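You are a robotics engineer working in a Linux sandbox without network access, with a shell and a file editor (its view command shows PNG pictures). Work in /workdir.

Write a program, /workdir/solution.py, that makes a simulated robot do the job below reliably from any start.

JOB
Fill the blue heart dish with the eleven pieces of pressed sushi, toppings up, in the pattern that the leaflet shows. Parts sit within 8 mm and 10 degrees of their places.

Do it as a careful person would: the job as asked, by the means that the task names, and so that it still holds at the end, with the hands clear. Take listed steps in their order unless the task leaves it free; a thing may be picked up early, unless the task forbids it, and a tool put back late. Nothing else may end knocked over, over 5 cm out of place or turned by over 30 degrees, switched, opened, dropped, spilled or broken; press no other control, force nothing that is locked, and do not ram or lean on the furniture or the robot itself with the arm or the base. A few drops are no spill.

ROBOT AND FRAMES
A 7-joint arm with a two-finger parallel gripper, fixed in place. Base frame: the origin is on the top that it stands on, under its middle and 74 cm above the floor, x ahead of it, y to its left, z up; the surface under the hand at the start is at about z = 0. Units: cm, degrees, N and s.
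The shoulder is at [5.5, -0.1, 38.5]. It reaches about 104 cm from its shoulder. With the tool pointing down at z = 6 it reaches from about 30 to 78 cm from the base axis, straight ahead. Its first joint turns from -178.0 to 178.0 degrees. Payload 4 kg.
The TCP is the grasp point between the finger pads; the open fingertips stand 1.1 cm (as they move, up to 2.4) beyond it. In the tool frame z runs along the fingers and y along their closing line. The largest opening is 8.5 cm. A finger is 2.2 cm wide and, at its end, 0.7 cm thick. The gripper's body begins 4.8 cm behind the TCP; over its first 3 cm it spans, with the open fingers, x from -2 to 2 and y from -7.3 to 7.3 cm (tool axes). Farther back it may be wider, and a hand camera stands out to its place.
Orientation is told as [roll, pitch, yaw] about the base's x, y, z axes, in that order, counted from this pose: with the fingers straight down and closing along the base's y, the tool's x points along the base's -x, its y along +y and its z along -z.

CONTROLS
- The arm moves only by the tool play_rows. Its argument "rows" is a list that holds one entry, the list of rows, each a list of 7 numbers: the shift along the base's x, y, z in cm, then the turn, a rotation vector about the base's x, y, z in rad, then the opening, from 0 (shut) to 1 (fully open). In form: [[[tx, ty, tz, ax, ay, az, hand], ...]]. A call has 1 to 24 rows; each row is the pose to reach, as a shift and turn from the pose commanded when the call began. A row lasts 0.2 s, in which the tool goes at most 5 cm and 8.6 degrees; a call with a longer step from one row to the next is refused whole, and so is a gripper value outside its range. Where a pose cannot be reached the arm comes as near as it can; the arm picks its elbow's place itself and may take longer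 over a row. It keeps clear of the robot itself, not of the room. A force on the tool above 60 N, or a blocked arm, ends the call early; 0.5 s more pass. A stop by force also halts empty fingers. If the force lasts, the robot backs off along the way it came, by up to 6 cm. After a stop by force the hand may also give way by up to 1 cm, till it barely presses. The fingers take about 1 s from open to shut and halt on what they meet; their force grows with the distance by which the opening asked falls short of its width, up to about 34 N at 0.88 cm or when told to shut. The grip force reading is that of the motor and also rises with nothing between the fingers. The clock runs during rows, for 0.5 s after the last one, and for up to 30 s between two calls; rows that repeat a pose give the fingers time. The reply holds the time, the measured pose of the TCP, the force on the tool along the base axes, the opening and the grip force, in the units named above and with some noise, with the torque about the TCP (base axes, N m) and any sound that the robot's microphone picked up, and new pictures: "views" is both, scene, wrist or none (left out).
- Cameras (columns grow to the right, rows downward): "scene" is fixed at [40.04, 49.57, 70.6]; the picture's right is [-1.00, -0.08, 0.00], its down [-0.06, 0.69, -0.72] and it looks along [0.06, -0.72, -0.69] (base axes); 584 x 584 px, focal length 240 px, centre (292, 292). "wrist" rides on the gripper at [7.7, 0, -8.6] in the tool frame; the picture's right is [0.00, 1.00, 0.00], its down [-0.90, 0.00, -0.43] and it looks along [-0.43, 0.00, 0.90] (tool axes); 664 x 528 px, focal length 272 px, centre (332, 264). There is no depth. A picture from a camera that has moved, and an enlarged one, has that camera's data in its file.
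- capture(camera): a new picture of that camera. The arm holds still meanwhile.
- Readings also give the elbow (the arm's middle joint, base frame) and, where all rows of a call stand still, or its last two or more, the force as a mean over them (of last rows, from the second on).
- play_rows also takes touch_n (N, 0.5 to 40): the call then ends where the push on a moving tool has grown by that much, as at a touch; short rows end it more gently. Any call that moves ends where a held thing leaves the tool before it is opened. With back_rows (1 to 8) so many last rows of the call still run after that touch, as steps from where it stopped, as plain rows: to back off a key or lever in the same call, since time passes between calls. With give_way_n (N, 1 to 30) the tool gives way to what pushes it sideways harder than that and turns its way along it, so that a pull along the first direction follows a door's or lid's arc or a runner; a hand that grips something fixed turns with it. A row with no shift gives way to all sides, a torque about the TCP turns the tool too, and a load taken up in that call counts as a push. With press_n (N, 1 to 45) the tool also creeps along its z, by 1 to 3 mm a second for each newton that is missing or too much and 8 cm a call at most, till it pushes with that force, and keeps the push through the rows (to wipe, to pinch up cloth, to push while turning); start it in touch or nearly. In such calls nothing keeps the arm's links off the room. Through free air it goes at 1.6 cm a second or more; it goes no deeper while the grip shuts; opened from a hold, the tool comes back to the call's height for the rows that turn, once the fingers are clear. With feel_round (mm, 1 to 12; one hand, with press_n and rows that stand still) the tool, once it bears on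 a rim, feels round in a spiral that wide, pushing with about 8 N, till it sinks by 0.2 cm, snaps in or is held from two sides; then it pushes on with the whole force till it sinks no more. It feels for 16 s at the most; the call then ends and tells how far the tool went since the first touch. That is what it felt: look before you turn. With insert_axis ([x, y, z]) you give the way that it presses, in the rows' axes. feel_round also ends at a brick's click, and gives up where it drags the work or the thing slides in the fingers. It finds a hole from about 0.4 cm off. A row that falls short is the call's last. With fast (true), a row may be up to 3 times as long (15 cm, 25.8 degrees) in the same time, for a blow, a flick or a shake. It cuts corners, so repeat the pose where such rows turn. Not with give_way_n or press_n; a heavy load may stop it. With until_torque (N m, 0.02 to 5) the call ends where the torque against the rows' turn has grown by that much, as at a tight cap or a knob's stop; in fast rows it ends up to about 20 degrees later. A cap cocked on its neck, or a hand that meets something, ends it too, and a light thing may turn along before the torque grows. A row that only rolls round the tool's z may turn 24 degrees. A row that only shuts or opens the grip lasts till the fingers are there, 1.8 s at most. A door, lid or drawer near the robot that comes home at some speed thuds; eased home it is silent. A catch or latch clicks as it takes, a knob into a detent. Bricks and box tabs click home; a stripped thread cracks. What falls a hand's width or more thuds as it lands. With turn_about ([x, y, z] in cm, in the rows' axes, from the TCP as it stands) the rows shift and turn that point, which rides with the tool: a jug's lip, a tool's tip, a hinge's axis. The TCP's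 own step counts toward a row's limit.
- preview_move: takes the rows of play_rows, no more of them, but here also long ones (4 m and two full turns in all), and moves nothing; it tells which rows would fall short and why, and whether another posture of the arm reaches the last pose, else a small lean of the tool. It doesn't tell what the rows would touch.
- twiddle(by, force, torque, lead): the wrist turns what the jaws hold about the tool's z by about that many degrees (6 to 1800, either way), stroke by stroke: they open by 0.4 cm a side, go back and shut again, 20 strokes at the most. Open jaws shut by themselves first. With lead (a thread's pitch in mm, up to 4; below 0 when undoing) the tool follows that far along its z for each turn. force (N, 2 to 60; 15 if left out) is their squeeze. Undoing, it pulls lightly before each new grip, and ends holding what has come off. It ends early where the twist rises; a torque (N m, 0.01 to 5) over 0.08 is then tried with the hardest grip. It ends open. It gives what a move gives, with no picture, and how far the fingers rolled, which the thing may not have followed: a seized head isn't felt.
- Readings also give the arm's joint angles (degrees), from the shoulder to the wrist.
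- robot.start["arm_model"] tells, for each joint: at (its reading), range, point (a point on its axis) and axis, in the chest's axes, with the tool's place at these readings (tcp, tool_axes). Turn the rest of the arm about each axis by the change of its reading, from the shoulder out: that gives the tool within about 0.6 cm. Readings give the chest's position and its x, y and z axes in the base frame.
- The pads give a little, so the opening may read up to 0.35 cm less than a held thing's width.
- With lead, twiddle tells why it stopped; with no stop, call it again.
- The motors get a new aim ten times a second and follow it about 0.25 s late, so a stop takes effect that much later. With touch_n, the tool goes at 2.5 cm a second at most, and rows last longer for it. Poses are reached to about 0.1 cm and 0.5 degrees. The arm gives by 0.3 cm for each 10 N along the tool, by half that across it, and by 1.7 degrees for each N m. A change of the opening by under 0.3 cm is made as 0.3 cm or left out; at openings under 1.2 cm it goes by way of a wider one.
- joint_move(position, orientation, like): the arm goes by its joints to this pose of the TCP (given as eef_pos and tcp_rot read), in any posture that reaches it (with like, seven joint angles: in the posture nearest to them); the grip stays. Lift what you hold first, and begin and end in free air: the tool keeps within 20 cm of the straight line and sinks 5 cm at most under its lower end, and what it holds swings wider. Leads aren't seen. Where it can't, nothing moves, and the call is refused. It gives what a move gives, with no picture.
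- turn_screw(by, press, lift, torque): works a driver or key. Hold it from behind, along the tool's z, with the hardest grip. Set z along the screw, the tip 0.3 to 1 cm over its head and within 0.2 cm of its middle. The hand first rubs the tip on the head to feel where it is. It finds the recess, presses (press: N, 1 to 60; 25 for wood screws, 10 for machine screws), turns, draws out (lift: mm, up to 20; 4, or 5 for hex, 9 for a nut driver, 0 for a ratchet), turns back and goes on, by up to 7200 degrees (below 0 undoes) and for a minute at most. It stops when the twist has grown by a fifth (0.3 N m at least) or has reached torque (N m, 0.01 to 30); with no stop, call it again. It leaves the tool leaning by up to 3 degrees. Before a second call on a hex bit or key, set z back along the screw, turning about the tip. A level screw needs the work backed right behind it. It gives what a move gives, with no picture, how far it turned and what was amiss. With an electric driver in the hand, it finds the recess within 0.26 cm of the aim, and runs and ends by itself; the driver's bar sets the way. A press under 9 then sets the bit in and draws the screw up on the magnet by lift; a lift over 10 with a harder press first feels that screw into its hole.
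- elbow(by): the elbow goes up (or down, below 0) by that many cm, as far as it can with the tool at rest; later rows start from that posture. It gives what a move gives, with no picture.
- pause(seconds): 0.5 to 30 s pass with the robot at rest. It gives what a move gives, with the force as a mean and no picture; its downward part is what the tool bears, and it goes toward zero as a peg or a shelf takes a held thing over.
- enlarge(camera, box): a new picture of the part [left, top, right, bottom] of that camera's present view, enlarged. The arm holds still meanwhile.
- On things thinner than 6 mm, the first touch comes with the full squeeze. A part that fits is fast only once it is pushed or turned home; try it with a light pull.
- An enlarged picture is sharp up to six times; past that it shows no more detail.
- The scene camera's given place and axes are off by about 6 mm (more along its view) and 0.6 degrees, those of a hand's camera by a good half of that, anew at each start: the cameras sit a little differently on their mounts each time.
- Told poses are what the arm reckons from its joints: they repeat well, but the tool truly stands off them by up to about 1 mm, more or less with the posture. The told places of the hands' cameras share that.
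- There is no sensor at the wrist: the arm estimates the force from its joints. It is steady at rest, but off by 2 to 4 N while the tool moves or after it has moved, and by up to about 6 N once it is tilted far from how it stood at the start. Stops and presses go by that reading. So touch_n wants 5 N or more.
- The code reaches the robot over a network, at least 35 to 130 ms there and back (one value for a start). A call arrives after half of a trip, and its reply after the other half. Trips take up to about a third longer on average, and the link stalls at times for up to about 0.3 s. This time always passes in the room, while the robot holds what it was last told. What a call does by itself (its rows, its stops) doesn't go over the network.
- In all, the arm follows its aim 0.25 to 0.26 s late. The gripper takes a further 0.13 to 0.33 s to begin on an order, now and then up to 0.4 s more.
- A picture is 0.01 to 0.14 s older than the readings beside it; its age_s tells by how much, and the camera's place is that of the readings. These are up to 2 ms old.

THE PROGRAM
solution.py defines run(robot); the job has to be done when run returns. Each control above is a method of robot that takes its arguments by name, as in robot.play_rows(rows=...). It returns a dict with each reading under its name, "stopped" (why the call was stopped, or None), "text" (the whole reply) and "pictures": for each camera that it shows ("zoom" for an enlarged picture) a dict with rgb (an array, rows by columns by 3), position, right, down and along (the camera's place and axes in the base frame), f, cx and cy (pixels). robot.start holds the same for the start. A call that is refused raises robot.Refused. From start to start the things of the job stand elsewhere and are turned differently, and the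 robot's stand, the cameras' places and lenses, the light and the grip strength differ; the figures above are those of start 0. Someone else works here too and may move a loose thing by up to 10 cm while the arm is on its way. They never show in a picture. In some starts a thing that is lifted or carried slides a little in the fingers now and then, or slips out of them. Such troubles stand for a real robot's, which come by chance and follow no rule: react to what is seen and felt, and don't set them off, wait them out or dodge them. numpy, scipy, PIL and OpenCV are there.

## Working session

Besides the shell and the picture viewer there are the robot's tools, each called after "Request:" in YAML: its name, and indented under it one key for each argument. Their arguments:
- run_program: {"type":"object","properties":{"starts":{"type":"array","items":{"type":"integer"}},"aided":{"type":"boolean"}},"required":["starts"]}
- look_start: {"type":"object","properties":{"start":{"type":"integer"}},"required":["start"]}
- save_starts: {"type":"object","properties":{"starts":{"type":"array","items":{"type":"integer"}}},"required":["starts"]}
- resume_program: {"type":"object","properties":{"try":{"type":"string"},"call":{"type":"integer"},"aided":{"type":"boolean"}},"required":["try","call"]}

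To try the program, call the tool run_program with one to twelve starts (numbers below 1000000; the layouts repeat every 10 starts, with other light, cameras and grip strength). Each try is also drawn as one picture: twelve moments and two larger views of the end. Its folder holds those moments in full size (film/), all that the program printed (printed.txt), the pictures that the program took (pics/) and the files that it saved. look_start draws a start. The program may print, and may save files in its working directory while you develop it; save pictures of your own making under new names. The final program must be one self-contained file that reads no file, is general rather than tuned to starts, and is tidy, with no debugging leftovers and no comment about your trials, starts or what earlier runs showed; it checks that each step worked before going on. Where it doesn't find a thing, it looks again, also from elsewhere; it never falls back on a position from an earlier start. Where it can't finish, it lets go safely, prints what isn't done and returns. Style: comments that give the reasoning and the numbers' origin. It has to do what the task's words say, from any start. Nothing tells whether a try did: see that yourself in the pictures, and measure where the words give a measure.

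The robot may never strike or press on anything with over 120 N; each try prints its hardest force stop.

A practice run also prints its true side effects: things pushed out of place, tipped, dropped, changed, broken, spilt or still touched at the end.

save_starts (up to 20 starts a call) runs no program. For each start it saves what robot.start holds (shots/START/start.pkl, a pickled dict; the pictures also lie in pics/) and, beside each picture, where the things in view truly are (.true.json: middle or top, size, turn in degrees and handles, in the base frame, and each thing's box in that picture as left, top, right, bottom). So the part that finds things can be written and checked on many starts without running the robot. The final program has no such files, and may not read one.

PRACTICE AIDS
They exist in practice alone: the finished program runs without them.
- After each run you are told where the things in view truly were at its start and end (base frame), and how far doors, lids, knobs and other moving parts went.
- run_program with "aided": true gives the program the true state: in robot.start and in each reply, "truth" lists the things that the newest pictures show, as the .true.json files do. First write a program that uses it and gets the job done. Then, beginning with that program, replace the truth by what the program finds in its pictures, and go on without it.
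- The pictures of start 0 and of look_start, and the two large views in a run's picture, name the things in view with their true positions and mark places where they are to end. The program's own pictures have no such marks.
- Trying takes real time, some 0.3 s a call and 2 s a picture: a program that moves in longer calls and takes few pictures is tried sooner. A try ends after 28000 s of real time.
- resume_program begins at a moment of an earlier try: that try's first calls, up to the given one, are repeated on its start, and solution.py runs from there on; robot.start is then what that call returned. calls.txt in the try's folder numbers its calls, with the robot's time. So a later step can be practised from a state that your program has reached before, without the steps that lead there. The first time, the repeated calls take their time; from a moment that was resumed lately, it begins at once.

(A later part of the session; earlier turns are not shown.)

```bash
cd /workdir && cat build.sh && wc -l vision.py job.py debug.py && cat vision.py
```

```text
cd /workdir
if [ "$1" = dev ]; then cat vision.py job.py debug.py > solution.py; else cat vision.py job.py | grep -v 'self\.dbg' > solution.py; fi
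python3 -c "import ast;ast.parse(open('solution.py').read())"
  303 vision.py
  514 job.py
   65 debug.py
  882 total
from collections import namedtuple
from itertools import chain, combinations, product

import cv2
import numpy as np
from scipy.ndimage import gaussian_filter1d, maximum_filter
from scipy.optimize import least_squares, minimize
from scipy.spatial.transform import Rotation

# ---------------------------------------------------------------- the things

# Sizes of the pieces, the dish and the trays, all of which stand on the table at z = 0.
HEIGHT, SLAB, BEVEL = 2.3, 0.6, 0.12     # a piece, the topping on it, the topping's rounded top edge
RIM_Z, FLOOR_Z, TRAY_Z = 2.1, 0.8, 0.4
SHAPE = dict(salmon="fan", tuna="fan", cucumber="bar", radish="square", egg="square", nori="square")
PERIOD = dict(fan=360, bar=180, square=90, dish=360)      # turn after which a shape looks the same

# The toppings' hue (degrees), least saturation and range of brightness. Glare adds white, which
# takes saturation away but leaves the hue.
LOOKS = dict(tuna=(-25, 8, 0.12, 0.4, 1.0), salmon=(8, 45, 0.06, 0.5, 1.0), egg=(36, 66, 0.06, 0.55, 1.0),
             cucumber=(58, 130, 0.1, 0.3, 1.0), radish=(-95, -16, 0.05, 0.35, 1.0), nori=(25, 215, 0.0, 0.0, 0.55))


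def unit(deg):
    return np.stack([np.cos(np.radians(deg)), np.sin(np.radians(deg))], -1)


def wrap(deg, period=360):
    return (deg + period / 2) % period - period / 2


def turn(v, deg):
    c, s = unit(deg)
    return np.asarray(v, float) @ np.array([[c, s], [-s, c]])


def flat(xy, z, yaw):
    """A pose is x, y, z of a thing's top face, its yaw, and its tilts about the base's x and y."""
    return np.array([xy[0], xy[1], z, yaw, 0.0, 0.0])


def place(points, pose):
    """Points of a thing (z = 0 on its top face) in the base frame."""
    local = np.c_[turn(points[:, :2], pose[3]), points[:, 2]]
    return pose[:3] + Rotation.from_rotvec([pose[4], pose[5], 0], degrees=True).apply(local)


# Points along a top edge, their outward normals, and what sort of edge each lies on.
Outline = namedtuple("Outline", "points normals sort")
FREE, SUNK, RIM, SEAM = range(4)  # a piece in the open or between others, the dish, topping on rice


def trace(line, step, sort):
    """Even samples along a closed counter-clockwise line."""
    line = np.vstack([line, line[:1]])
    way = np.r_[0, np.cumsum(np.linalg.norm(np.diff(line, axis=0), axis=1))]
    at = np.linspace(0, way[-1], int(way[-1] / step), endpoint=False)
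    points = np.stack([np.interp(at, way, line[:, 0]), np.interp(at, way, line[:, 1]), 0 * at], 1)
    along = np.roll(points, -1, 0) - np.roll(points, 1, 0)
    normals = np.cross(along / np.linalg.norm(along, axis=1, keepdims=True), [0, 0, 1])
    return Outline(points, normals, np.full(len(at), sort))


def rounded(core):
    """A piece is a convex core grown by its corner radius, 0.49."""
    out = unit(np.arange(0.5, 360))
    return trace(core[np.argmax(out @ core.T, 1)] + 0.49 * out, 0.15, FREE)


# The heart is a 9.9 square (3 x 3 cells of 3.3) with half discs on its +x and +y sides. Its frame
# sits in the square's middle. The rim's outer edge runs 0.57 outside of that figure.
CELL, LOBE = 3.3, 4.95
LOBE_EDGE = [LOBE, 0] + (LOBE + 0.57) * unit(np.linspace(-90, 84.2, 90))
CORNERS = np.array([[1, 1], [-1, 1], [-1, -1], [1, -1]])
OUTLINE = dict(
    square=rounded(CORNERS * [1.05, 1.05]),        # 3.1 x 3.1
    bar=rounded(CORNERS * [2.7, 1.05]),          # 6.4 x 3.1
    # A quarter disc in a 4.7 box, the apex towards -x, -y.
    fan=rounded(np.vstack([[-1.85, -1.85], -2.45 + 4.35 * unit(np.linspace(7.9, 82.1, 40))])),
    dish=trace(np.vstack([[-LOBE - 0.57] * 2, LOBE_EDGE, LOBE_EDGE[::-1, ::-1]]), 0.25, RIM))


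def sunk(shape):
    return OUTLINE[shape]._replace(sort=OUTLINE[shape].sort * 0 + SUNK)


def depth_in(shape, pose, xy):
    """How far points lie inside a piece's footprint; below 0 outside of it."""
    points, normals, _ = OUTLINE[shape]
    local = turn(xy - pose[:2], -pose[3])
    return np.min((points * normals).sum(1) - local @ normals[:, :2].T, -1)


# ---------------------------------------------------------------- seeing

CAMERA_AT = np.array([7.7, 0.0, -8.6])           # the wrist camera and its axes in the tool frame
CAMERA_AXES = np.array([[0, 1, 0], [-0.903, 0, -0.43], [-0.43, 0, 0.903]])
PAD_HALF = 1.1                                   # half a finger's width


def fingertip(gap):
    """How far the tips stand beyond the TCP: they swing on 5.67 cm links, 1.1 when fully open."""
    return np.sqrt(5.67 ** 2 - (gap / 2 - 0.55) ** 2) - 3.22


def lookup(image, pixels):
    return cv2.remap(image, pixels.astype(np.float32), None, cv2.INTER_LINEAR, borderMode=cv2.BORDER_REPLICATE)


class View:
    """A wrist picture. mount is the camera's shift (cm) and turn (degrees) from its told place."""

    def __init__(self, picture, mount, gap):
        self.rgb = np.asarray(picture["rgb"], np.float32) / 255
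        self.lab = cv2.cvtColor(self.rgb, cv2.COLOR_RGB2Lab)
        self.f, self.centre = picture["f"], np.array([picture["cx"], picture["cy"]]) - 0.5
        self.eye = np.array(picture["position"], float)
        self.axes = np.array([picture["right"], picture["down"], picture["along"]])
        self.mount, self.gap = mount, gap

    def project(self, points, mount=None):
        mount = self.mount if mount is None else mount
        q = (points - self.eye) @ self.axes.T - mount[:3]
        q = q + np.cross(np.radians(mount[3:]), q)
        return self.centre + self.f * q[..., :2] / np.maximum(q[..., 2:], 1e-3)

    def inside(self, pixels):
        return ((pixels > 1) & (pixels < np.array(self.rgb.shape[1::-1]) - 2)).all(-1)

    def shows(self, points, blockers=()):
        """Which points are in the picture, and behind neither the gripper nor a (shape, pose)."""
        seen = self.inside(self.project(points))
        eye = CAMERA_AT + self.mount[:3] @ CAMERA_AXES
        ray = CAMERA_AT + (points - self.eye) @ self.axes.T @ CAMERA_AXES - eye
        for x in (PAD_HALF, 0, -PAD_HALF):       # where the ray passes the fingers
            share = (x - eye[0]) / np.minimum(ray[..., 0], -1e-6)
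            beside = np.abs(eye[1] + share * ray[..., 1]) - self.gap / 2
            back = fingertip(self.gap) + 0.1 - (eye[2] + share * ray[..., 2])
            finger = (beside > 0.1) & (back > 0) & (beside < 1.0 + 0.9 * back)
            seen &= (share > 1) | ~(finger | (back > 5))
        for shape, pose in blockers:
            for z in pose[2] - np.array([BEVEL, HEIGHT / 2, HEIGHT]):
                share = (self.eye[2] - z) / (self.eye[2] - points[..., 2:])
                passing = self.eye[:2] + share * (points[..., :2] - self.eye[:2])
                seen &= (share[..., 0] > 0.99) | (depth_in(shape, pose, passing) < -0.05)
        return seen

    def coloured_like(self, kind, pose, burnt=False):
        """Whether the top at a pose has that topping's colour; with burnt, an overexposed one passes."""
        points = OUTLINE[SHAPE[kind]].points
        middle = points.mean(0)
        inner = np.vstack([middle + k * (points - middle) for k in (0.3, 0.55, 0.8)])
        rgb = lookup(self.rgb, self.project(place(inner, pose))[None])[0]
        value = np.percentile(rgb.max(1), 25)
        mean = rgb[rgb.max(1) <= max(value, 0.97)].mean(0)       # burnt-out pixels have a false hue
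        hue, saturation, _ = cv2.cvtColor(mean[None, None], cv2.COLOR_RGB2HSV)[0, 0]
        self.dbg = (wrap(hue - 80) + 80, saturation, value)
        low, high, least, darkest, brightest = LOOKS[kind]
        hue_fits = (hue - low) % 360 <= high - low or (kind == "nori" and saturation < 0.08)
        return darkest <= value <= brightest and (hue_fits and saturation >= least or burnt and value > 0.97)

    def search(self, shape, middle, half, z):
        """Poses within half of middle where the shape's outline shows at height z, the best first.

        The picture is redrawn as seen from straight above. Each edge there counts alike, whatever
        its contrast, as a vector at twice its angle: so edges along the outline add to the score,
        edges across it take away, and stripes and wood grain cancel out."""
        points, normals, _ = OUTLINE[shape]
        cell, step = (0.22, 3) if shape == "dish" else (0.16, 6)
        r = int(np.linalg.norm(points, axis=1).max() / cell) + 1
        ticks = np.arange(-int(half / cell) - r, int(half / cell) + r + 1) * cell
        grid = np.stack([*np.meshgrid(middle[0] + ticks, middle[1] + ticks), np.full((len(ticks),) * 2, z)], -1)
        blur = max(0.5, 0.5 * cell * self.f / (self.eye[2] - z))
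        top = lookup(cv2.GaussianBlur(self.lab, (0, 0), blur), self.project(grid))
        if shape == "dish":
            top = 2 * np.clip(6 - top[..., 2], 0, 22)            # blueness alone
        gx, gy = (np.atleast_3d(cv2.Sobel(top, -1, k, 1 - k)) / 8 for k in (1, 0))
        field = np.stack([(gx * gx - gy * gy).sum(2), 2 * (gx * gy).sum(2)], -1)
        field *= (self.shows(grid) / (np.linalg.norm(field, axis=2) + 2.5 ** 2))[..., None]
        field = cv2.GaussianBlur(field, (0, 0), 0.8)
        yaws, scores = np.arange(0, PERIOD[shape], step), []
        for yaw in yaws:
            stamp = np.zeros((2 * r + 1, 2 * r + 1, 2), np.float32)
            cols, rows = (np.round(turn(points[:, :2], yaw) / cell).astype(int) + r).T
            angles = np.degrees(np.arctan2(normals[:, 1], normals[:, 0])) + yaw
            np.add.at(stamp, (rows, cols), unit(2 * angles) / len(points))
            scores.append(cv2.matchTemplate(field, stamp, cv2.TM_CCORR))
        best, which = np.max(scores, 0), np.argmax(scores, 0)
        peaks = np.argwhere((best == maximum_filter(best, 9)) & (best > 0.4))
        peaks = sorted(peaks, key=lambda p: -best[p[0], p[1]])
        self.dbg = [best[i, j] for i, j in peaks]
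        return [flat(grid[i + r, j + r], z, yaws[which[i, j]]) for i, j in peaks]


ACROSS = np.arange(-100, 101) * 0.01             # offsets at which an edge is sought


class Edges:
    """The edges that a view shows near an outline, as a strength at each offset from each point."""

    def __init__(self, view, outline, pose, blockers):
        points, normals, sort = outline
        top = place(points, pose)
        up = place(points + [0, 0, 1], pose) - top
        facing = ((place(points + normals, pose) - top) * (view.eye - top)).sum(1)
        facing /= np.maximum((up * (view.eye - top)).sum(1), 1e-3)
        # Where a side face is turned to the camera, the colour ends at the foot of that face: for a
        # piece at the seam with the rice, for the dish in its own shadow, which is of no use.
        sort = np.where((sort == FREE) & (facing > 0), SEAM, sort)
        points = points - np.outer(np.choose(sort, [BEVEL, BEVEL, 0, SLAB]), [0, 0, 1])
        seen = view.shows(place(points, pose), blockers) & ((sort != RIM) | (facing < 0.03))
        self.view, self.points = view, points[seen]
        self.dbg = np.nonzero(seen)[0], sort[seen]
        self.strength = np.zeros((seen.sum(), len(ACROSS)))
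        self.at = view.project(place(self.points, pose))
        along = view.project(place(self.points + 0.01 * np.cross([0, 0, 1], normals[seen]), pose)) - self.at
        along /= np.linalg.norm(along, axis=1, keepdims=True)
        self.across = turn(along, 90)
        self.scale = view.f / ((pose[:3] - view.eye) @ view.axes[2])         # pixels per cm
        if not seen.any():
            return
        grid = self.at[:, None] + self.scale * ACROSS[:, None] * self.across[:, None]
        profile = np.mean([lookup(view.lab, grid + self.scale * k * along[:, None])
                           for k in np.linspace(-0.06, 0.06, 5)], 0)
        blur = max(0.025, 0.8 / self.scale) / 0.01
        profile = np.dstack([profile, np.linalg.norm(profile[..., 1:], axis=2)])
        light, red, yellow, chroma = np.moveaxis(gaussian_filter1d(profile, blur, axis=1, order=1) * blur, 2, 0)
        # Any change of colour may be a piece's edge. But rice is paler than each topping, and at the
        # rim blue gives way to the table's yellow: that tells these edges from others beside them.
        change = np.sqrt(light ** 2 + red ** 2 + yellow ** 2)
        slope = np.choose(sort[seen][:, None], [change, change, 2 * yellow, 0.4 * light - 0.7 * chroma]).clip(0)
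        peak = (slope == maximum_filter(slope, (1, 5))) & view.inside(grid)
        self.strength = peak * slope ** 2 / (slope ** 2 + 2.0 ** 2)          # grain stays under 2 Lab units

    def offsets(self, pose, mount=None):
        return ((self.view.project(place(self.points, pose), mount) - self.at) * self.across).sum(1) / self.scale

    def support(self, pose):
        """The share of the outline that has an edge right on it. A scrap of outline proves little."""
        return match(self.strength, self.offsets(pose), 0.06)[2].sum() / max(len(self.points), 40)


def match(strength, offsets, width):
    """For each point: the offset of the edge within about width of it, its weight, and its nearness."""
    weight = strength * np.exp(-0.5 * ((ACROSS - offsets[:, None]) / width) ** 2)
    total = weight.sum(1)
    return weight @ ACROSS / (total + 1e-9), total / (total + 0.15), weight.max(1, initial=0)


GUESSES = np.random.default_rng(0).uniform(-2, 2, (4000, 6))


def snap(views, outline, pose, spread, blockers=()):
    """Fits an outline to the edges in the views; returns its pose and its least support in a view.

    spread says how far the pose may be off: one figure for each entry, or rows of directions.
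    Guesses within twice that pick the right edges, and least squares on those edges does the rest."""
    free = np.diag(spread)[np.nonzero(spread)[0]] if np.ndim(spread) == 1 else np.asarray(spread)
    moved = np.zeros(len(free))
    for widths in ((0.1, 0.08, 0.06, 0.05, 0.04, 0.04), (0.05, 0.04, 0.04)):
        sets = [Edges(view, outline, pose, blockers) for view in views]
        slopes = np.vstack([np.stack([e.offsets(pose + 0.01 * d) / 0.01 for d in free], 1) for e in sets])
        strength = np.vstack([e.strength for e in sets])
        if len(strength) < 10:
            return pose, 0.0
        starts = np.zeros((1, len(free)))
        if not moved.any():
            wide = gaussian_filter1d(maximum_filter(strength, (1, 11)), 5, axis=1)
            guesses = GUESSES[:, :len(free)]
            cells = np.clip(np.round(guesses @ slopes.T / 0.01).astype(int) + len(ACROSS) // 2, 0, len(ACROSS) - 1)
            merit = wide[np.arange(len(wide)), cells].mean(1) - 0.004 * (guesses ** 2).sum(1)
            starts = guesses[np.argsort(-merit)[:6]]
        results = []
        for x in starts:
            for width in widths:
                target, weight, near = match(strength, slopes @ x, width)
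                weighted = slopes.T * weight / (4 * width) ** 2      # neighbouring points share their errors
                x = np.linalg.solve(np.eye(len(x)) + weighted @ slopes, weighted @ target - moved)
            results.append((near.mean() - 0.004 * x @ x, x))
        x = max(results, key=lambda result: result[0])[1]
        pose, moved = pose + x @ free, moved + x
    return pose, min(e.support(pose) for e in sets)


def fit_mount(views, dish):
    """The camera mount and the dish's pose that make all views of the dish agree, and the worst misfit."""
    found = []
    for view in views:
        for start in view.search("dish", dish[:2], 1.5, RIM_Z)[:1]:
            own, support = snap([view], OUTLINE["dish"], start, [0.25, 0.25, 0.5, 1.5, 0.3, 0.3])
            edges = Edges(view, OUTLINE["dish"], own, ())
            target, weight, _ = match(edges.strength, edges.offsets(own), 0.04)
            if support > 0.7 and len(weight) > 80:
                found.append((edges, target, np.sqrt(weight / weight.sum())))

    def misfits(x):
        return [(e.offsets(flat(x, RIM_Z, x[2]), x[3:]) - target) * weight for e, target, weight in found]

    # A view is good to some 0.015 cm; the mount is off by some 0.4 cm and 0.4 degrees.
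    x = least_squares(lambda x: np.concatenate([m / 0.015 for m in misfits(x)] + [x[3:] / 0.4]),
                      np.r_[dish[[0, 1, 3]], np.zeros(6)]).x
    worst = max(map(np.linalg.norm, misfits(x))) if len(found) >= len(views) - 1 else np.inf
    return x[3:], flat(x, RIM_Z, x[2]), worst
```

```bash
cd /workdir && cat job.py && cat debug.py
```

```text
# ---------------------------------------------------------------- moving

# A tool pose is x, y, z of the TCP, the heading of the camera's side, and the pitch about the
# closing line, which leans the wrist towards that heading.
FULL_GAP = 8.5
AXIS = np.array([6.0, 0.0])      # where the first joint's axis meets the table
WRIST_BACK, WRIST_LEAST = 31.0, 24.8     # the wrist lies this far behind the TCP, and folds no nearer to AXIS
HIGH = 32.0                      # a TCP this high clears the leaflet (26.5)


class GiveUp(Exception):
    """The job cannot go on."""


def azimuth(xy):
    return np.degrees(np.arctan2(xy[1] - AXIS[1], xy[0] - AXIS[0]))


def tool_axes(tool):
    return Rotation.from_euler("ZY", tool[3:], degrees=True).as_matrix() * [1, -1, -1]


def wrist_from_axis(tool):
    return tool[:2] + WRIST_BACK * np.sin(np.radians(tool[4])) * unit(tool[3]) - AXIS


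def in_reach(tool):
    """The pose, moved outwards as far as the wrist needs it."""
    wrist = wrist_from_axis(tool)
    return tool + [*(wrist * max(0, WRIST_LEAST / np.linalg.norm(wrist) - 1)), 0, 0, 0]


def at_height(tool, z):
    return np.array([*tool[:2], z, *tool[3:]])


class Arm:
    """Keeps track of the commanded pose, since rows count from that and not from the measured one."""

    def __init__(self, robot):
        self.robot, self.reply = robot, robot.start
        self.gap, self.mount = FULL_GAP, np.zeros(6)
        # The last joint tells how the hand is wound up, which the orientation alone does not.
        self.tool = np.array([0, 0, 0, azimuth(robot.start["eef_pos"]) + robot.start["joint angles"][6], 0.0])
        self.take_measured_pose()

    def take_measured_pose(self):
        self.axes = Rotation.from_euler("xyz", self.reply["tcp_rot"], degrees=True).as_matrix() * [-1, 1, -1]
        heading = np.degrees(np.arctan2(self.axes[0, 1], -self.axes[1, 1]))
        self.tool = np.array([*self.reply["eef_pos"], self.tool[3] + wrap(heading - self.tool[3]),
                              -np.degrees(np.arcsin(self.axes[2, 0]))])

    def row(self, tool):
        return [*(tool[:3] - self.tool[:3]), *Rotation.from_matrix(tool_axes(tool) @ self.axes.T).as_rotvec(),
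                self.gap / FULL_GAP]

    def go(self, *goals, gap=None, step=4.0, **options):
        """Moves through the goals in straight lines, step cm a row. False if something is in the way."""
        self.gap = self.gap if gap is None else gap
        goals, stops = list(goals), 0
        while goals and stops < 5:
            path, start = [], self.tool
            for number, goal in enumerate(goals):
                count = int(max(np.linalg.norm((goal - start)[:3]) / step, np.linalg.norm((goal - start)[3:]) / 8)) + 1
                path += [(in_reach(start + (goal - start) * k / count), number) for k in range(1, count)]
                path, start = path + [(goal, number + 1)], goal
            path = path[:24]
            self.reply = self.robot.play_rows(rows=[[self.row(tool) for tool, _ in path]], **options)
            if self.reply["stopped"]:
                self.take_measured_pose()
                # With so light a grip a reported loss may be none; the next picture decides.
                if "left the tool" not in str(self.reply["stopped"]):
                    return False
                reached = min(path, key=lambda p: np.linalg.norm(p[0] - self.tool))[1]
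                goals, stops = goals[min(reached, len(goals) - 1):], stops + 1
            else:
                self.tool, self.axes = path[-1][0], tool_axes(path[-1][0])
                goals = goals[path[-1][1]:]
        return not goals

    def travel(self, goal, z, **options):
        """Goes to the goal no lower than z: first up, then across, then down."""
        z = max(z, min(self.tool[2], goal[2]))
        ways = [at_height(self.tool, z)] * int(self.tool[2] < z) + [at_height(goal, z)] * int(goal[2] < z)
        for _ in range(2):
            if self.go(*ways, goal, **options):
                return
            ways = [at_height(self.tool, z + 3), at_height(goal, z + 3)]
        raise GiveUp(f"the arm is stopped on its way ({self.reply['stopped']})")

    def grip(self, gap):
        """Sets the opening with the arm at rest; the motor's force, as a mean since it is noisy."""
        self.go(self.tool, gap=gap)
        return np.mean([self.reply["grasp_force"]] + [self.robot.pause(seconds=0.5)["grasp_force"] for _ in range(2)])

    def look(self, point=None, half=0.0):
        """The wrist picture: all of it, or enlarged to half cm around a point."""
        if point is None:
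            return View(self.robot.capture(camera="wrist")["pictures"]["wrist"], self.mount, self.gap)
        lens = self.robot.start["pictures"]["wrist"]
        size = np.array(lens["rgb"].shape[1::-1])
        q = CAMERA_AXES @ ((point - self.tool[:3]) @ self.axes - CAMERA_AT)
        radius = np.minimum(lens["f"] * half / q[2] * size / size[1], size / 2)
        middle = np.clip([lens["cx"], lens["cy"]] + lens["f"] * q[:2] / q[2], radius, size - radius)
        box = [int(v) for v in (*(middle - radius), *(middle + radius))]
        return View(self.robot.enlarge(camera="wrist", box=box)["pictures"]["zoom"], self.mount, self.gap)

    def over(self, xy, z, swing=None):
        """A pose from which the camera looks down on xy. It sees 19 degrees ahead of straight down and
        35 back to the fingers, so it stands 8 ahead. swing is its heading from the radial one."""
        if swing is None:
            swing = np.clip(self.tool[3] - azimuth(self.tool), -100, 100)
        heading = azimuth(xy) + swing
        back = CAMERA_AT[0] - (z - CAMERA_AT[2] - RIM_Z) * np.tan(np.radians(8))
        return in_reach(np.array([*(xy - back * unit(heading)), z, heading, 0.0]))


# ---------------------------------------------------------------- planning

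# The leaflet's pattern in the dish's frame, in its order: four fans, two bars, five squares.
Slot = namedtuple("Slot", "kind xy yaw")
FAN = LOBE / 2 - 0.025           # a fan's middle from the lobe's: half its box and a 0.1 joint
SLOTS = [Slot("salmon", (LOBE + FAN, -FAN), -90), Slot("salmon", (-FAN, LOBE + FAN), 90),
         Slot("tuna", (LOBE + FAN, FAN), 0), Slot("tuna", (FAN, LOBE + FAN), 0),
         Slot("cucumber", (CELL / 2, -CELL), 0), Slot("cucumber", (-CELL, CELL / 2), 90),
         Slot("radish", (-CELL, -CELL), 0), Slot("nori", (0, 0), 0),
         Slot("egg", (CELL, 0), 0), Slot("egg", (0, CELL), 0), Slot("radish", (CELL, CELL), 0)]
TOP_Z = FLOOR_Z + HEIGHT
WALL = LOBE + 0.29               # the rim's inner edge from a lobe's middle

# Where a shape is gripped, its width there, and the headings that close on it so. A fan is taken
# from its apex to the middle of its arc, for its weight lies on that line.
Hold = namedtuple("Hold", "at width sides")
HOLD = dict(fan=Hold((-0.61, -0.61), 4.5, (135, -45)), bar=Hold((0, 0), 3.1, (0, 180)),
            square=Hold((0, 0), 3.1, (0, 90, 180, 270)))
# Closed further than 1 mm under a thing's width the jaws may press with 20 N, and rice dents from
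# 7 N on. 1 mm gives about 1 N, under which a heavy piece creeps down a little while it is carried.
SQUEEZE = 0.1
PLAY = 1.0                       # the jaws open this much wider than the piece
CARRY_TIPS = TOP_Z + HEIGHT + 0.3        # even a piece hanging from the very tips clears the others

Grasp = namedtuple("Grasp", "cost side pitch depth spin")


def in_dish(dish, local):
    """A pose in the dish's frame, in the base frame."""
    return flat(dish[:2] + turn(local[:2], dish[3]), local[2], dish[3] + local[3])


def wall_room(xy):
    """How far points of the dish's frame lie inside its wall."""
    x, y = xy[..., 0], xy[..., 1]
    return np.maximum(*(np.minimum(a + WALL, WALL - np.hypot(np.maximum(a - LOBE, 0), b)) for a, b in ((x, y), (y, x))))


def best_place(number, filled):
    """The pose in the dish that shares a slot's spare room evenly between the wall, the pieces that
    are there and those still to come; and the narrowest gap to the wall or a piece that is there."""
    slot = SLOTS[number]
    points = turn(OUTLINE[SHAPE[slot.kind]].points[:, :2], slot.yaw)
    others = {k: filled.get(k, flat(s.xy, TOP_Z, s.yaw)) for k, s in enumerate(SLOTS) if k != number}

    def gaps(xy, among):
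        return np.array([wall_room(xy + points).min()]
                        + [-depth_in(SHAPE[SLOTS[k].kind], others[k], xy + points).max() for k in among])

    xy = minimize(lambda xy: np.exp(-gaps(xy, others) / 0.1).sum(), slot.xy, method="Nelder-Mead",
                  options=dict(initial_simplex=slot.xy + 0.1 * CORNERS[:3], xatol=0.005, fatol=1e-3)).x
    return flat(xy, TOP_Z, slot.yaw), gaps(xy, [k for k in others if k in filled]).min()


def tool_for(shape, pose, side, pitch, depth):
    """The tool pose that holds a piece with the fingertips depth under its top."""
    middle = pose[:2] + turn(HOLD[shape].at, pose[3])
    heading = azimuth(middle) + wrap(pose[3] + side - azimuth(middle))
    tips = np.array([*(middle - depth / 2 * np.tan(np.radians(pitch)) * unit(heading)), pose[2] - depth, heading, pitch])
    return tips - [*(tool_axes(tips)[:, 2] * fingertip(HOLD[shape].width)), 0, 0]


def dip(pitch):
    """How far a pitched fingertip's corner reaches under its middle."""
    return PAD_HALF * abs(np.sin(np.radians(pitch)))


def strain(tool):
    """The cost of a pose: a wrist too near the base, a wound-up hand, the camera towards the robot."""
    swing, reach = abs(tool[3] - azimuth(tool)), np.linalg.norm(tool[:2] - AXIS)
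    return (20 * max(0, WRIST_LEAST - np.linalg.norm(wrist_from_axis(tool))) + (swing / 90) ** 4
            + 50 * (swing > 168) + 0.1 * max(0, swing - 50) * max(0, 24 - reach))


# ---------------------------------------------------------------- the job

# Places to look round from (distance from AXIS, azimuth). The first five overlap so that all
# within easy reach is seen twice; the others serve when something is still missing.
STATIONS = [(33, a) for a in (-75, -50, -25, 0, 25)] + [(50, a) for a in (35, 15, -5, -25, -50, -75)] \
    + [(33, a) for a in (-100, -62, -37, -12, 12, 50, 75)]
SURE = 0.7                       # the support of a true outline; chance edges give less


class Job:
    def __init__(self, robot):
        self.arm = Arm(robot)
        self.dish = None
        self.filled = {}                 # slot number: pose in the dish's frame
        self.loose = {kind: [] for kind in SHAPE}        # poses of the pieces still to be fetched
        self.home = None                 # the tool pose at which the piece in the hand was picked
        self.squeeze = SQUEEZE

    # -- what stands where

    def placed(self):
        return [(SHAPE[SLOTS[k].kind], in_dish(self.dish, local)) for k, local in self.filled.items()]

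    def is_known(self, pose):
        known = [p for _, p in self.placed()] + sum(self.loose.values(), [])
        return any(np.linalg.norm(pose[:3] - p[:3]) < 1.5 for p in known)

    def wanted(self, kind):
        """The free slots for a kind of piece."""
        return [k for k, slot in enumerate(SLOTS) if slot.kind == kind and k not in self.filled]

    def lowest_tips(self, shape, pose, side):
        """How far down the open fingers can go beside a piece: to just over what lies under them."""
        inner = HOLD[shape].width / 2
        feet = np.array([[x, s * y] for x in np.linspace(-PAD_HALF, PAD_HALF, 5) for s in (-1, 1)
                         for y in np.linspace(inner, inner + PLAY / 2 + 0.9, 4)])
        feet = pose[:2] + turn(HOLD[shape].at + turn(feet, side), pose[3])
        things = self.placed() + [(SHAPE[kind], p) for kind, poses in self.loose.items() for p in poses]
        tops = [p[2] for s, p in things if np.linalg.norm(p[:2] - pose[:2]) > 1 and depth_in(s, p, feet).max() > -0.2]
        room = wall_room(turn(feet - self.dish[:2], -self.dish[3]))
        return max(tops + [RIM_Z * ((room < 0.25) & (room > -0.6)).any(), FLOOR_Z]) + 0.13

    def stations(self, near):
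        """Pictures from high up, one after another: the five main ones first, or those nearest a place."""
        arm = self.arm
        spots = [AXIS + r * unit(a) for r, a in STATIONS]
        if near is not None:
            spots.sort(key=lambda xy: np.linalg.norm(xy - near))
        elif azimuth(arm.tool) > STATIONS[2][1]:
            spots[:5] = spots[4::-1]
        swing = 90 if arm.tool[3] > azimuth(arm.tool) else -90       # the picture's long side lies radially
        for xy in spots:
            arm.travel(arm.over(xy, HIGH, swing), HIGH, gap=FULL_GAP, step=4.5)
            yield arm.look()

    def find_dish(self, near=None):
        """Looks round until two views agree on the dish, as they do not on its picture in the leaflet."""
        views, sightings = [], []
        for view in self.stations(near):
            views.append(view)
            for start in view.search("dish", view.eye[:2], 22, RIM_Z)[:1]:
                pose, support = snap([view], OUTLINE["dish"], start, [0.25, 0.25, 0.5, 1.5, 0, 0])
                if support > 0.55:
                    sightings.append(start)
            for a, b in combinations(sightings[::-1], 2):
                if np.linalg.norm(a[:2] - b[:2]) < 2 and abs(wrap(a[3] - b[3])) < 10:
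                    self.dish = a
                    return views
        raise GiveUp("the dish is not to be found")

    def calibrate(self):
        """Finds the camera's true mount from the dish, seen from two sides, two heights and aside."""
        arm = self.arm
        for _ in range(3):
            middle, views = self.dish_middle(), []
            swing = 90 if arm.tool[3] > azimuth(arm.tool) else -90
            for aside, z, share in ((9, 28, 1), (-9, 28, 1), (0, 15, 1), (0, 17, 0), (0, 15, -1)):
                xy = middle[:2] + aside * unit(azimuth(middle) + 90) * np.sign(swing) + (aside != 0) * 0
                arm.travel(arm.over(xy, z, swing * share), z)
                views.append(arm.look(middle, 12))
            mount, dish, misfit = fit_mount(views, self.dish)
            if misfit < 0.1:             # more means that the dish was moved meanwhile
                arm.mount[:], self.dish = mount, dish
                return
            self.find_dish(middle[:2])
        raise GiveUp("the views of the dish do not agree")

    def dish_middle(self):
        return place(np.array([[1.5, 1.5, 0]]), self.dish)[0]

    def survey(self, near=None, views=()):
        """Looks round until each free slot has a piece. A piece counts once two views agree on it
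        at a piece's height, which those printed on the upright leaflet never do."""
        seen = []
        for view in chain(views, self.stations(near)):
            short = [kind for kind in SHAPE if len(self.loose[kind]) < len(self.wanted(kind))]
            for shape in {SHAPE[kind] for kind in short}:
                for start in view.search(shape, view.eye[:2], 32, TRAY_Z + HEIGHT)[:25] if seen else ():
< truncated lines 292-295 >
...):
                        continue
                    other = min(others, key=lambda v: np.linalg.norm(v.eye[:2] - start[:2]))
                    pose, support = snap([view, other], OUTLINE[shape], start, [0.15, 0.15, 0.25, 3, 0, 0])
                    if support > SURE and HEIGHT - 0.3 < pose[2] < TOP_Z + 0.3 and other.coloured_like(kinds[0], pose):
                        self.loose[kinds[0]].append(pose)
            seen.append(view)
            if all(len(self.loose[kind]) >= len(self.wanted(kind)) for kind in SHAPE):
                return

    def inspect(self):
        """Measures the dish and the pieces in it from above. A slot is filled if its piece shows level in it."""
        arm = self.arm
        for _ in range(4):
            arm.travel(arm.over(self.dish_middle()[:2], 16), 10)
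            view = arm.look(self.dish_middle(), 11.5)
            dish, support = snap([view], OUTLINE["dish"], self.dish, [0.25, 0.25, 0, 1.5, 0, 0], self.placed())
            if support > SURE:
                break
            self.find_dish(self.dish[:2])
        else:
            raise GiveUp("the dish does not show clearly")
        self.dish, self.filled = dish, {}
        for number, (kind, xy, yaw) in enumerate(SLOTS):
            start = in_dish(dish, flat(xy, TOP_Z, yaw))
            pose, support = snap([view], sunk(SHAPE[kind]), start, [0.3, 0.3, 0, 4, 0, 0])
            local = flat(turn(pose[:2] - dish[:2], -dish[3]), TOP_Z, pose[3] - dish[3])
            if support > SURE and view.coloured_like(kind, pose, burnt=True) \
                    and np.linalg.norm(local[:2] - xy) < 0.6 and abs(local[3] - yaw) < 8:
                self.filled[number] = local

    # -- fetching a piece

    def plan(self, number, pose):
        """The easiest grasp that takes a piece to a slot. The pitch stays, so that the piece stays level."""
        slot = SLOTS[number]
        shape = SHAPE[slot.kind]
        target = in_dish(self.dish, flat(slot.xy, TOP_Z, slot.yaw))
        grasps = []
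        for side, spin in product(HOLD[shape].sides, range(0, 360, PERIOD[shape])):
            end = target + [0, 0, 0, spin, 0, 0]
            # A deep grip is the safer, but where the tips must stay over the neighbours the piece
            # has that much further to drop. Squares are light and hold at less.
            deepest = 1.6 if self.lowest_tips(shape, end, side) < TOP_Z else 1.15 if shape == "square" else 1.35
            room = pose[2] - self.lowest_tips(shape, pose, side)
            for pitch in range(-22, 23, 2):
                depth = min(deepest, room - dip(pitch))
                cost = sum(strain(tool_for(shape, p, side, pitch, depth)) for p in (pose, end))
                cost += abs(pitch) / 2 + 10 * (deepest - depth) + 100 * (depth < 0.6)
                grasps.append(Grasp(cost, side, pitch, depth, spin))
        return min(grasps)

    def choose(self, number):
        """Takes the loose piece off the list that suits the slot, and leaves the other slot a good one."""
        kind = SLOTS[number].kind
        poses, later = self.loose[kind], [k for k in self.wanted(kind) if k != number]
        costs = [self.plan(number, pose).cost
                 + min((self.plan(k, p).cost for k in later for p in poses if p is not pose), default=0) for pose in poses]
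        return poses.pop(int(np.argmin(costs)))

    def spot(self, view, kind, near, half):
        """The loose piece of that kind that shows nearest to a pose, or None."""
        shape = SHAPE[kind]
        for start in sorted(view.search(shape, near[:2], half, near[2])[:12], key=lambda p: np.linalg.norm(p[:2] - near[:2])):
            if view.coloured_like(kind, start, burnt=half < 3) and not self.is_known(start):
                pose, support = snap([view], OUTLINE[shape], start, [0.15, 0.15, 0.25, 3, 0, 0], self.placed())
                if support > SURE:
                    return pose
        return None

    def close_in(self, number, pose):
        """Comes to rest just over a piece. Someone may be moving it, so it has to show at the same
        place from further up and from there. Returns its pose and the grasp, or None."""
        arm, kind = self.arm, SLOTS[number].kind
        shape = SHAPE[kind]
        for _ in range(6):
            grasp = self.plan(number, pose)
            tool = in_reach(tool_for(shape, pose, *grasp[1:4]))
            arm.travel(tool + [0, 0, 11, 0, 0], 10, gap=FULL_GAP)
            before, pose = pose, self.spot(arm.look(), kind, pose, 10.5)
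            if pose is None:
                return None
            if np.linalg.norm(pose[:2] - before[:2]) > 1:
                continue
            grasp = self.plan(number, pose)
            if grasp.cost > 50:
                raise GiveUp(f"the fingers cannot get at a {kind} piece")
            arm.travel(tool_for(shape, pose, *grasp[1:4]) + [0, 0, 4, 0, 0], 0, gap=HOLD[shape].width + PLAY)
            closer = self.spot(arm.look(pose[:3], 5), kind, pose, 2)
            if closer is not None and np.linalg.norm(closer[:2] - pose[:2]) < 0.4:
                closer[3] = pose[3] + wrap(closer[3] - pose[3], PERIOD[shape])
                return closer, grasp
        return None

    def pick(self, shape, pose, grasp):
        """Closes on the piece until the motor feels it. Returns the depth of the grip, or None."""
        arm, width = self.arm, HOLD[shape].width
        tool = tool_for(shape, pose, *grasp[1:4])
        arm.go(tool + [0, 0, grasp.depth + 0.5, 0, 0], step=2)
        if not arm.go(tool, step=1, touch_n=8):          # a tray's rim, say
            arm.go(arm.tool + [0, 0, 0.4, 0, 0], step=1)
        depth = grasp.depth - (arm.tool[2] - tool[2])
        for _ in range(6 if depth > 0.6 else 0):
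            if arm.grip(width - self.squeeze) > 0.35:    # empty jaws read 0.1 N
                self.home = arm.tool
                return depth
            self.squeeze += 0.05
            arm.go(arm.tool, gap=width + PLAY)           # the jaws make no steps under 0.3
        return None

    # -- setting it in

    def in_hand(self, view, kind, expected, side):
        """The held piece's pose, or None. The pads keep it centred; it mainly slides down, and may turn."""
        shape, ahead, across = SHAPE[kind], unit(self.arm.tool[3]), unit(self.arm.tool[3] + 90)
        points, normals, sort = OUTLINE[shape]
        line = np.r_[unit(side + 90), 0]
        narrowed = points - np.outer((points - [*HOLD[shape].at, 0]) @ line, line) * (1 - self.arm.gap / HOLD[shape].width)
        spread = [[*(0.1 * ahead), 0, 0, 0, 0], [*(0.06 * across), 0, 0, 0, 0], [0, 0, 0.45, 0, 0, 0],
                  [0, 0, 0, 3, 0, 0], [0, 0, 0, 0, *(2 * across)]]
        pose, support = snap([view], Outline(narrowed, normals, sort), expected, spread)
        return pose if support > 0.6 and view.coloured_like(kind, pose, burnt=True) else None

    def dish_under_hand(self, view, held):
        """The dish's pose from what shows of its rim and its pieces, or None if it has been moved."""
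        parts = [OUTLINE["dish"]]
        for number, local in self.filled.items():
            points, normals, sort = OUTLINE[SHAPE[SLOTS[number].kind]]
            parts.append((place(points, local - [0, 0, RIM_Z, 0, 0, 0]), place(normals, local * [0, 0, 0, 1, 0, 0]), sort))
        whole = Outline(*map(np.concatenate, zip(*parts)))
        dish, support = snap([view], whole, self.dish, [0.08, 0.08, 0, 0.3, 0, 0], self.placed() + [held])
        return dish if support > 0.5 else None

    def set_in(self, number, pose, grasp, depth):
        """Carries the held piece to its slot and lets go. False if it is still held, or was lost."""
        arm, kind = self.arm, SLOTS[number].kind
        shape = SHAPE[kind]
        local, _ = best_place(number, self.filled)
        local[3] += grasp.spin
        expected = in_dish(self.dish, local)
        expected[2] = CARRY_TIPS + dip(grasp.pitch) + depth
        hover = tool_for(shape, expected, grasp.side, grasp.pitch, depth)
        arm.go(arm.tool + [0, 0, 1, 0, 0], step=1)
        arm.travel(hover, hover[2], step=3)
        view = arm.look(expected[:3] + [*(1.5 * unit(hover[3])), 0], 8)
        held = self.in_hand(view, kind, expected - [0, 0, 0.25, 0, 0, 0], grasp.side)
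        if held is None:
            return False
        dish = self.dish_under_hand(view, (shape, held))
        if dish is None:
            return False
        target = in_dish(dish, local)
        twist = target[3] - held[3]
        tips = self.lowest_tips(shape, target, grasp.side)
        down = min(CARRY_TIPS - max(tips, RIM_Z + 0.13), held[2] - TOP_Z - 0.1)
        above = np.array([*(target[:2] + turn(hover[:2] - held[:2], twist)), hover[2] - 0.1, hover[3] + twist, hover[4]])
        arm.go(above, step=1)
        arm.go(at_height(above, hover[2] - down), step=0.6)
        # A piece that has caught on something is pushed up or tilted in the fingers.
        expected = flat(target[:2], held[2] - down, target[3])
        lowered = self.in_hand(arm.look(expected[:3], 5), kind, expected, grasp.side)
        if lowered is None or lowered[2] > expected[2] + 0.3 or np.linalg.norm(lowered[:2] - expected[:2]) > 0.3:
            arm.go(above, step=1)
            return False
        arm.go(arm.tool, arm.tool, gap=HOLD[shape].width + 0.7)
        self.home = None
        arm.go(above, step=1.5)
        return True

    def put_back(self):
        """Sets down whatever is still in the hand where it was picked."""
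        if self.home is not None:
            arm, home, self.home = self.arm, self.home, None
            arm.travel(home + [0, 0, 2, 0, 0], max(arm.tool[2], home[2] + 4.5), step=3)
            arm.go(home + [0, 0, 0.1, 0, 0], step=0.6, touch_n=8)
            arm.go(arm.tool, arm.tool, gap=min(arm.gap + PLAY, FULL_GAP))
            arm.go(home + [0, 0, 4, 0, 0], step=2)

    def fill(self, number):
        """One attempt at a slot."""
        kind = SLOTS[number].kind
        if not self.loose[kind]:
            self.survey(self.arm.tool[:2])
        if not self.loose[kind]:
            raise GiveUp(f"no {kind} piece is to be found")
        found = self.close_in(number, self.choose(number))
        if found is None:
            return
        pose, grasp = found
        depth = self.pick(SHAPE[kind], pose, grasp)
        if depth is None or not self.set_in(number, pose, grasp, depth):
            self.put_back()
            self.loose[kind].append(pose)
            self.squeeze += 0.03
        self.inspect()

    def work(self):
        views = self.find_dish()
        self.calibrate()
        self.inspect()
        self.survey(views=views)
        for number in range(len(SLOTS)):
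            self.squeeze = SQUEEZE
            for _ in range(6):
                if number not in self.filled:
                    self.fill(number)
            if number not in self.filled:
                raise GiveUp(f"a {SLOTS[number].kind} piece does not go in")


def run(robot):
    job = Job(robot)
    try:
        job.work()
    except (GiveUp, robot.Refused) as reason:
        print("Stopped:", reason)
        job.put_back()
    job.arm.go(at_height(job.arm.tool, max(job.arm.tool[2], 16)))
    missing = [slot.kind for number, slot in enumerate(SLOTS) if number not in job.filled]
    print("Not in place: " + ", ".join(missing) if missing else "All eleven pieces are in place.")


# ---- dev logging
import sys,time,traceback
np.set_printoptions(precision=2,suppress=True,linewidth=220)
LOG=open('log.txt','w'); CTX={'n':0,'truth':None,'t':0,'job':None}
def log(*a): print('%5.1f #%d'%(CTX['t'],CTX['n']),*a,file=LOG,flush=True)
class Spy:
    def __init__(s,r): s.r=r; s.start=r.start; s.Refused=r.Refused
    def __getattr__(s,n):
        def f(**k):
            r=getattr(s.r,n)(**k); CTX['n']+=1; CTX['t']=r.get('t',CTX['t'])
            if r.get('truth'): CTX['truth']=r['truth']
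            if r.get('stopped'): log('  STOP',str(r['stopped'])[:70],r.get('eef_pos'),r.get('finger_gap'),r.get('grasp_force'))
            return r
        return f
def tru(p):
    T=[t for t in CTX['truth'] or [] if 'sushi' in t['name'] and t['name'].split()[0] in SHAPE]
    if not T or p is None: return ''
    t=min(T,key=lambda t:np.linalg.norm(np.array([*t['centre'][:2],t['foot_top_z'][1]])-p[:3]))
    return 'err %s tilt %d'%(np.array([*(p[:2]-t['centre'][:2]),p[2]-t['foot_top_z'][1],wrap(p[3]-t['yaw'],90)]),t['tilt'])
_snap=snap; SN=[]
def snap(*a,**k):
    r=_snap(*a,**k); SN.append((a[2],*r)); return r
_fm=fit_mount
def fit_mount(*a):
    r=_fm(*a); log('mount',r[0],r[1][:4],'%.3f'%r[2],np.array([s[2] for s in SN[-5:]])); return r
def spy(cls,name,show):
    f=getattr(cls,name)
    def g(self,*a,**k):
        n=len(SN); t=time.time(); r=f(self,*a,**k); m=show(self,a,r,SN[n:])
        if m: log(name,*m)
        return r
    setattr(cls,name,g)
spy(Job,'find_dish',lambda s,a,r,sn:(s.dish[:4],len(r),np.array([x[2] for x in sn])))
spy(Job,'survey',lambda s,a,r,sn:({k:[p[:3].round(1).tolist() for p in v] for k,v in s.loose.items()},np.sort([x[2] for x in sn])[::-1][:18]))
def insp(s,a,r,sn):
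    new=[k for k in s.filled if k not in CTX.get('old',{})]; old=CTX.get('old',{}); CTX['old']=dict(s.filled)
    out=['dish q%.2f'%sn[-12][2] if len(sn)>11 else '',(sn[-12][1]-sn[-12][0])[[0,1,3]] if len(sn)>11 else '','q',' '.join(('%d' if k in s.filled else '(%d)')%(100*x[2]) for k,x in enumerate(sn[-11:]))]
    for k in new:
        aim=CTX.get('aim',(None,None)); d=s.filled[k]-(aim[1] if aim[0]==k else flat(SLOTS[k].xy,TOP_Z,SLOTS[k].yaw))
        out+=['NEW',k,np.array([*d[:2],wrap(d[3],90)]),'tool',turn(d[:2],s.dish[3]-CTX.get('h',0)),tru(in_dish(s.dish,s.filled[k]))]
    for k in old:
        if k not in s.filled: out+=['GONE',k]
        elif np.linalg.norm((old[k]-s.filled[k])[:2])>.12: out+=['shift',k,(s.filled[k]-old[k])[:2]]
    return out
spy(Job,'inspect',insp)
spy(Job,'spot',lambda s,a,r,sn:(a[1],a[3],'NONE',np.array([x[2] for x in sn])) if r is None else None if a[3]>3 and np.linalg.norm((r-a[2])[:2])<.3 and sn[-1][2]>.8 else (a[1],'d',(r-a[2])[:3],'q%.2f'%sn[-1][2],tru(r)))
spy(Job,'close_in',lambda s,a,r,sn:(a[0],None) if r is None else (a[0],r[0][:4],np.array(r[1])))
spy(Arm,'grip',lambda s,a,r,sn:('%.2f -> %.2f %.2f N'%(a[0],s.reply['finger_gap'],r),))
def ih(s,a,r,sn):
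    CTX['h']=s.arm.tool[3]; d=sn[-1][1]-a[2]; h=s.arm.tool[3]
    return ('LOST' if r is None else '',np.array([*turn(d[:2],-h),d[2],d[3],turn(d[4:],-h)[1]]),'q%.2f'%sn[-1][2],tru(r))
spy(Job,'in_hand',ih)
spy(Job,'dish_under_hand',lambda s,a,r,sn:('MOVED' if r is None else '',(sn[-1][1]-sn[-1][0])[[0,1,3]],'q%.2f'%sn[-1][2]))
spy(Job,'put_back',lambda s,a,r,sn:('',))
_bp=best_place
def best_place(n,f):
    r=_bp(n,f); CTX['aim']=(n,r[0].copy()); log('aim',n,r[0][:2]-SLOTS[n].xy,'gap %.2f'%r[1]); return r
_run=run
def run(robot):
    t=time.time()
    try: _run(Spy(robot))
    except Exception: log(traceback.format_exc()); raise
    log('real %.0f s'%(time.time()-t))
```

```bash
cd /workdir && ls
```

```text
aided.py
an.py
armlib.py
base.py
build.sh
data.py
debug.py
devlib.py
draw.py
ev1.py
ev2.py
ev3.py
ev4.py
ev5.py
geo1.py
job.py
m.png
m0.png
m1.png
mont.py
mounts.pkl
pics
runs
shots
solution.py
start0
sumlog.sh
vision.py
x.npy
```

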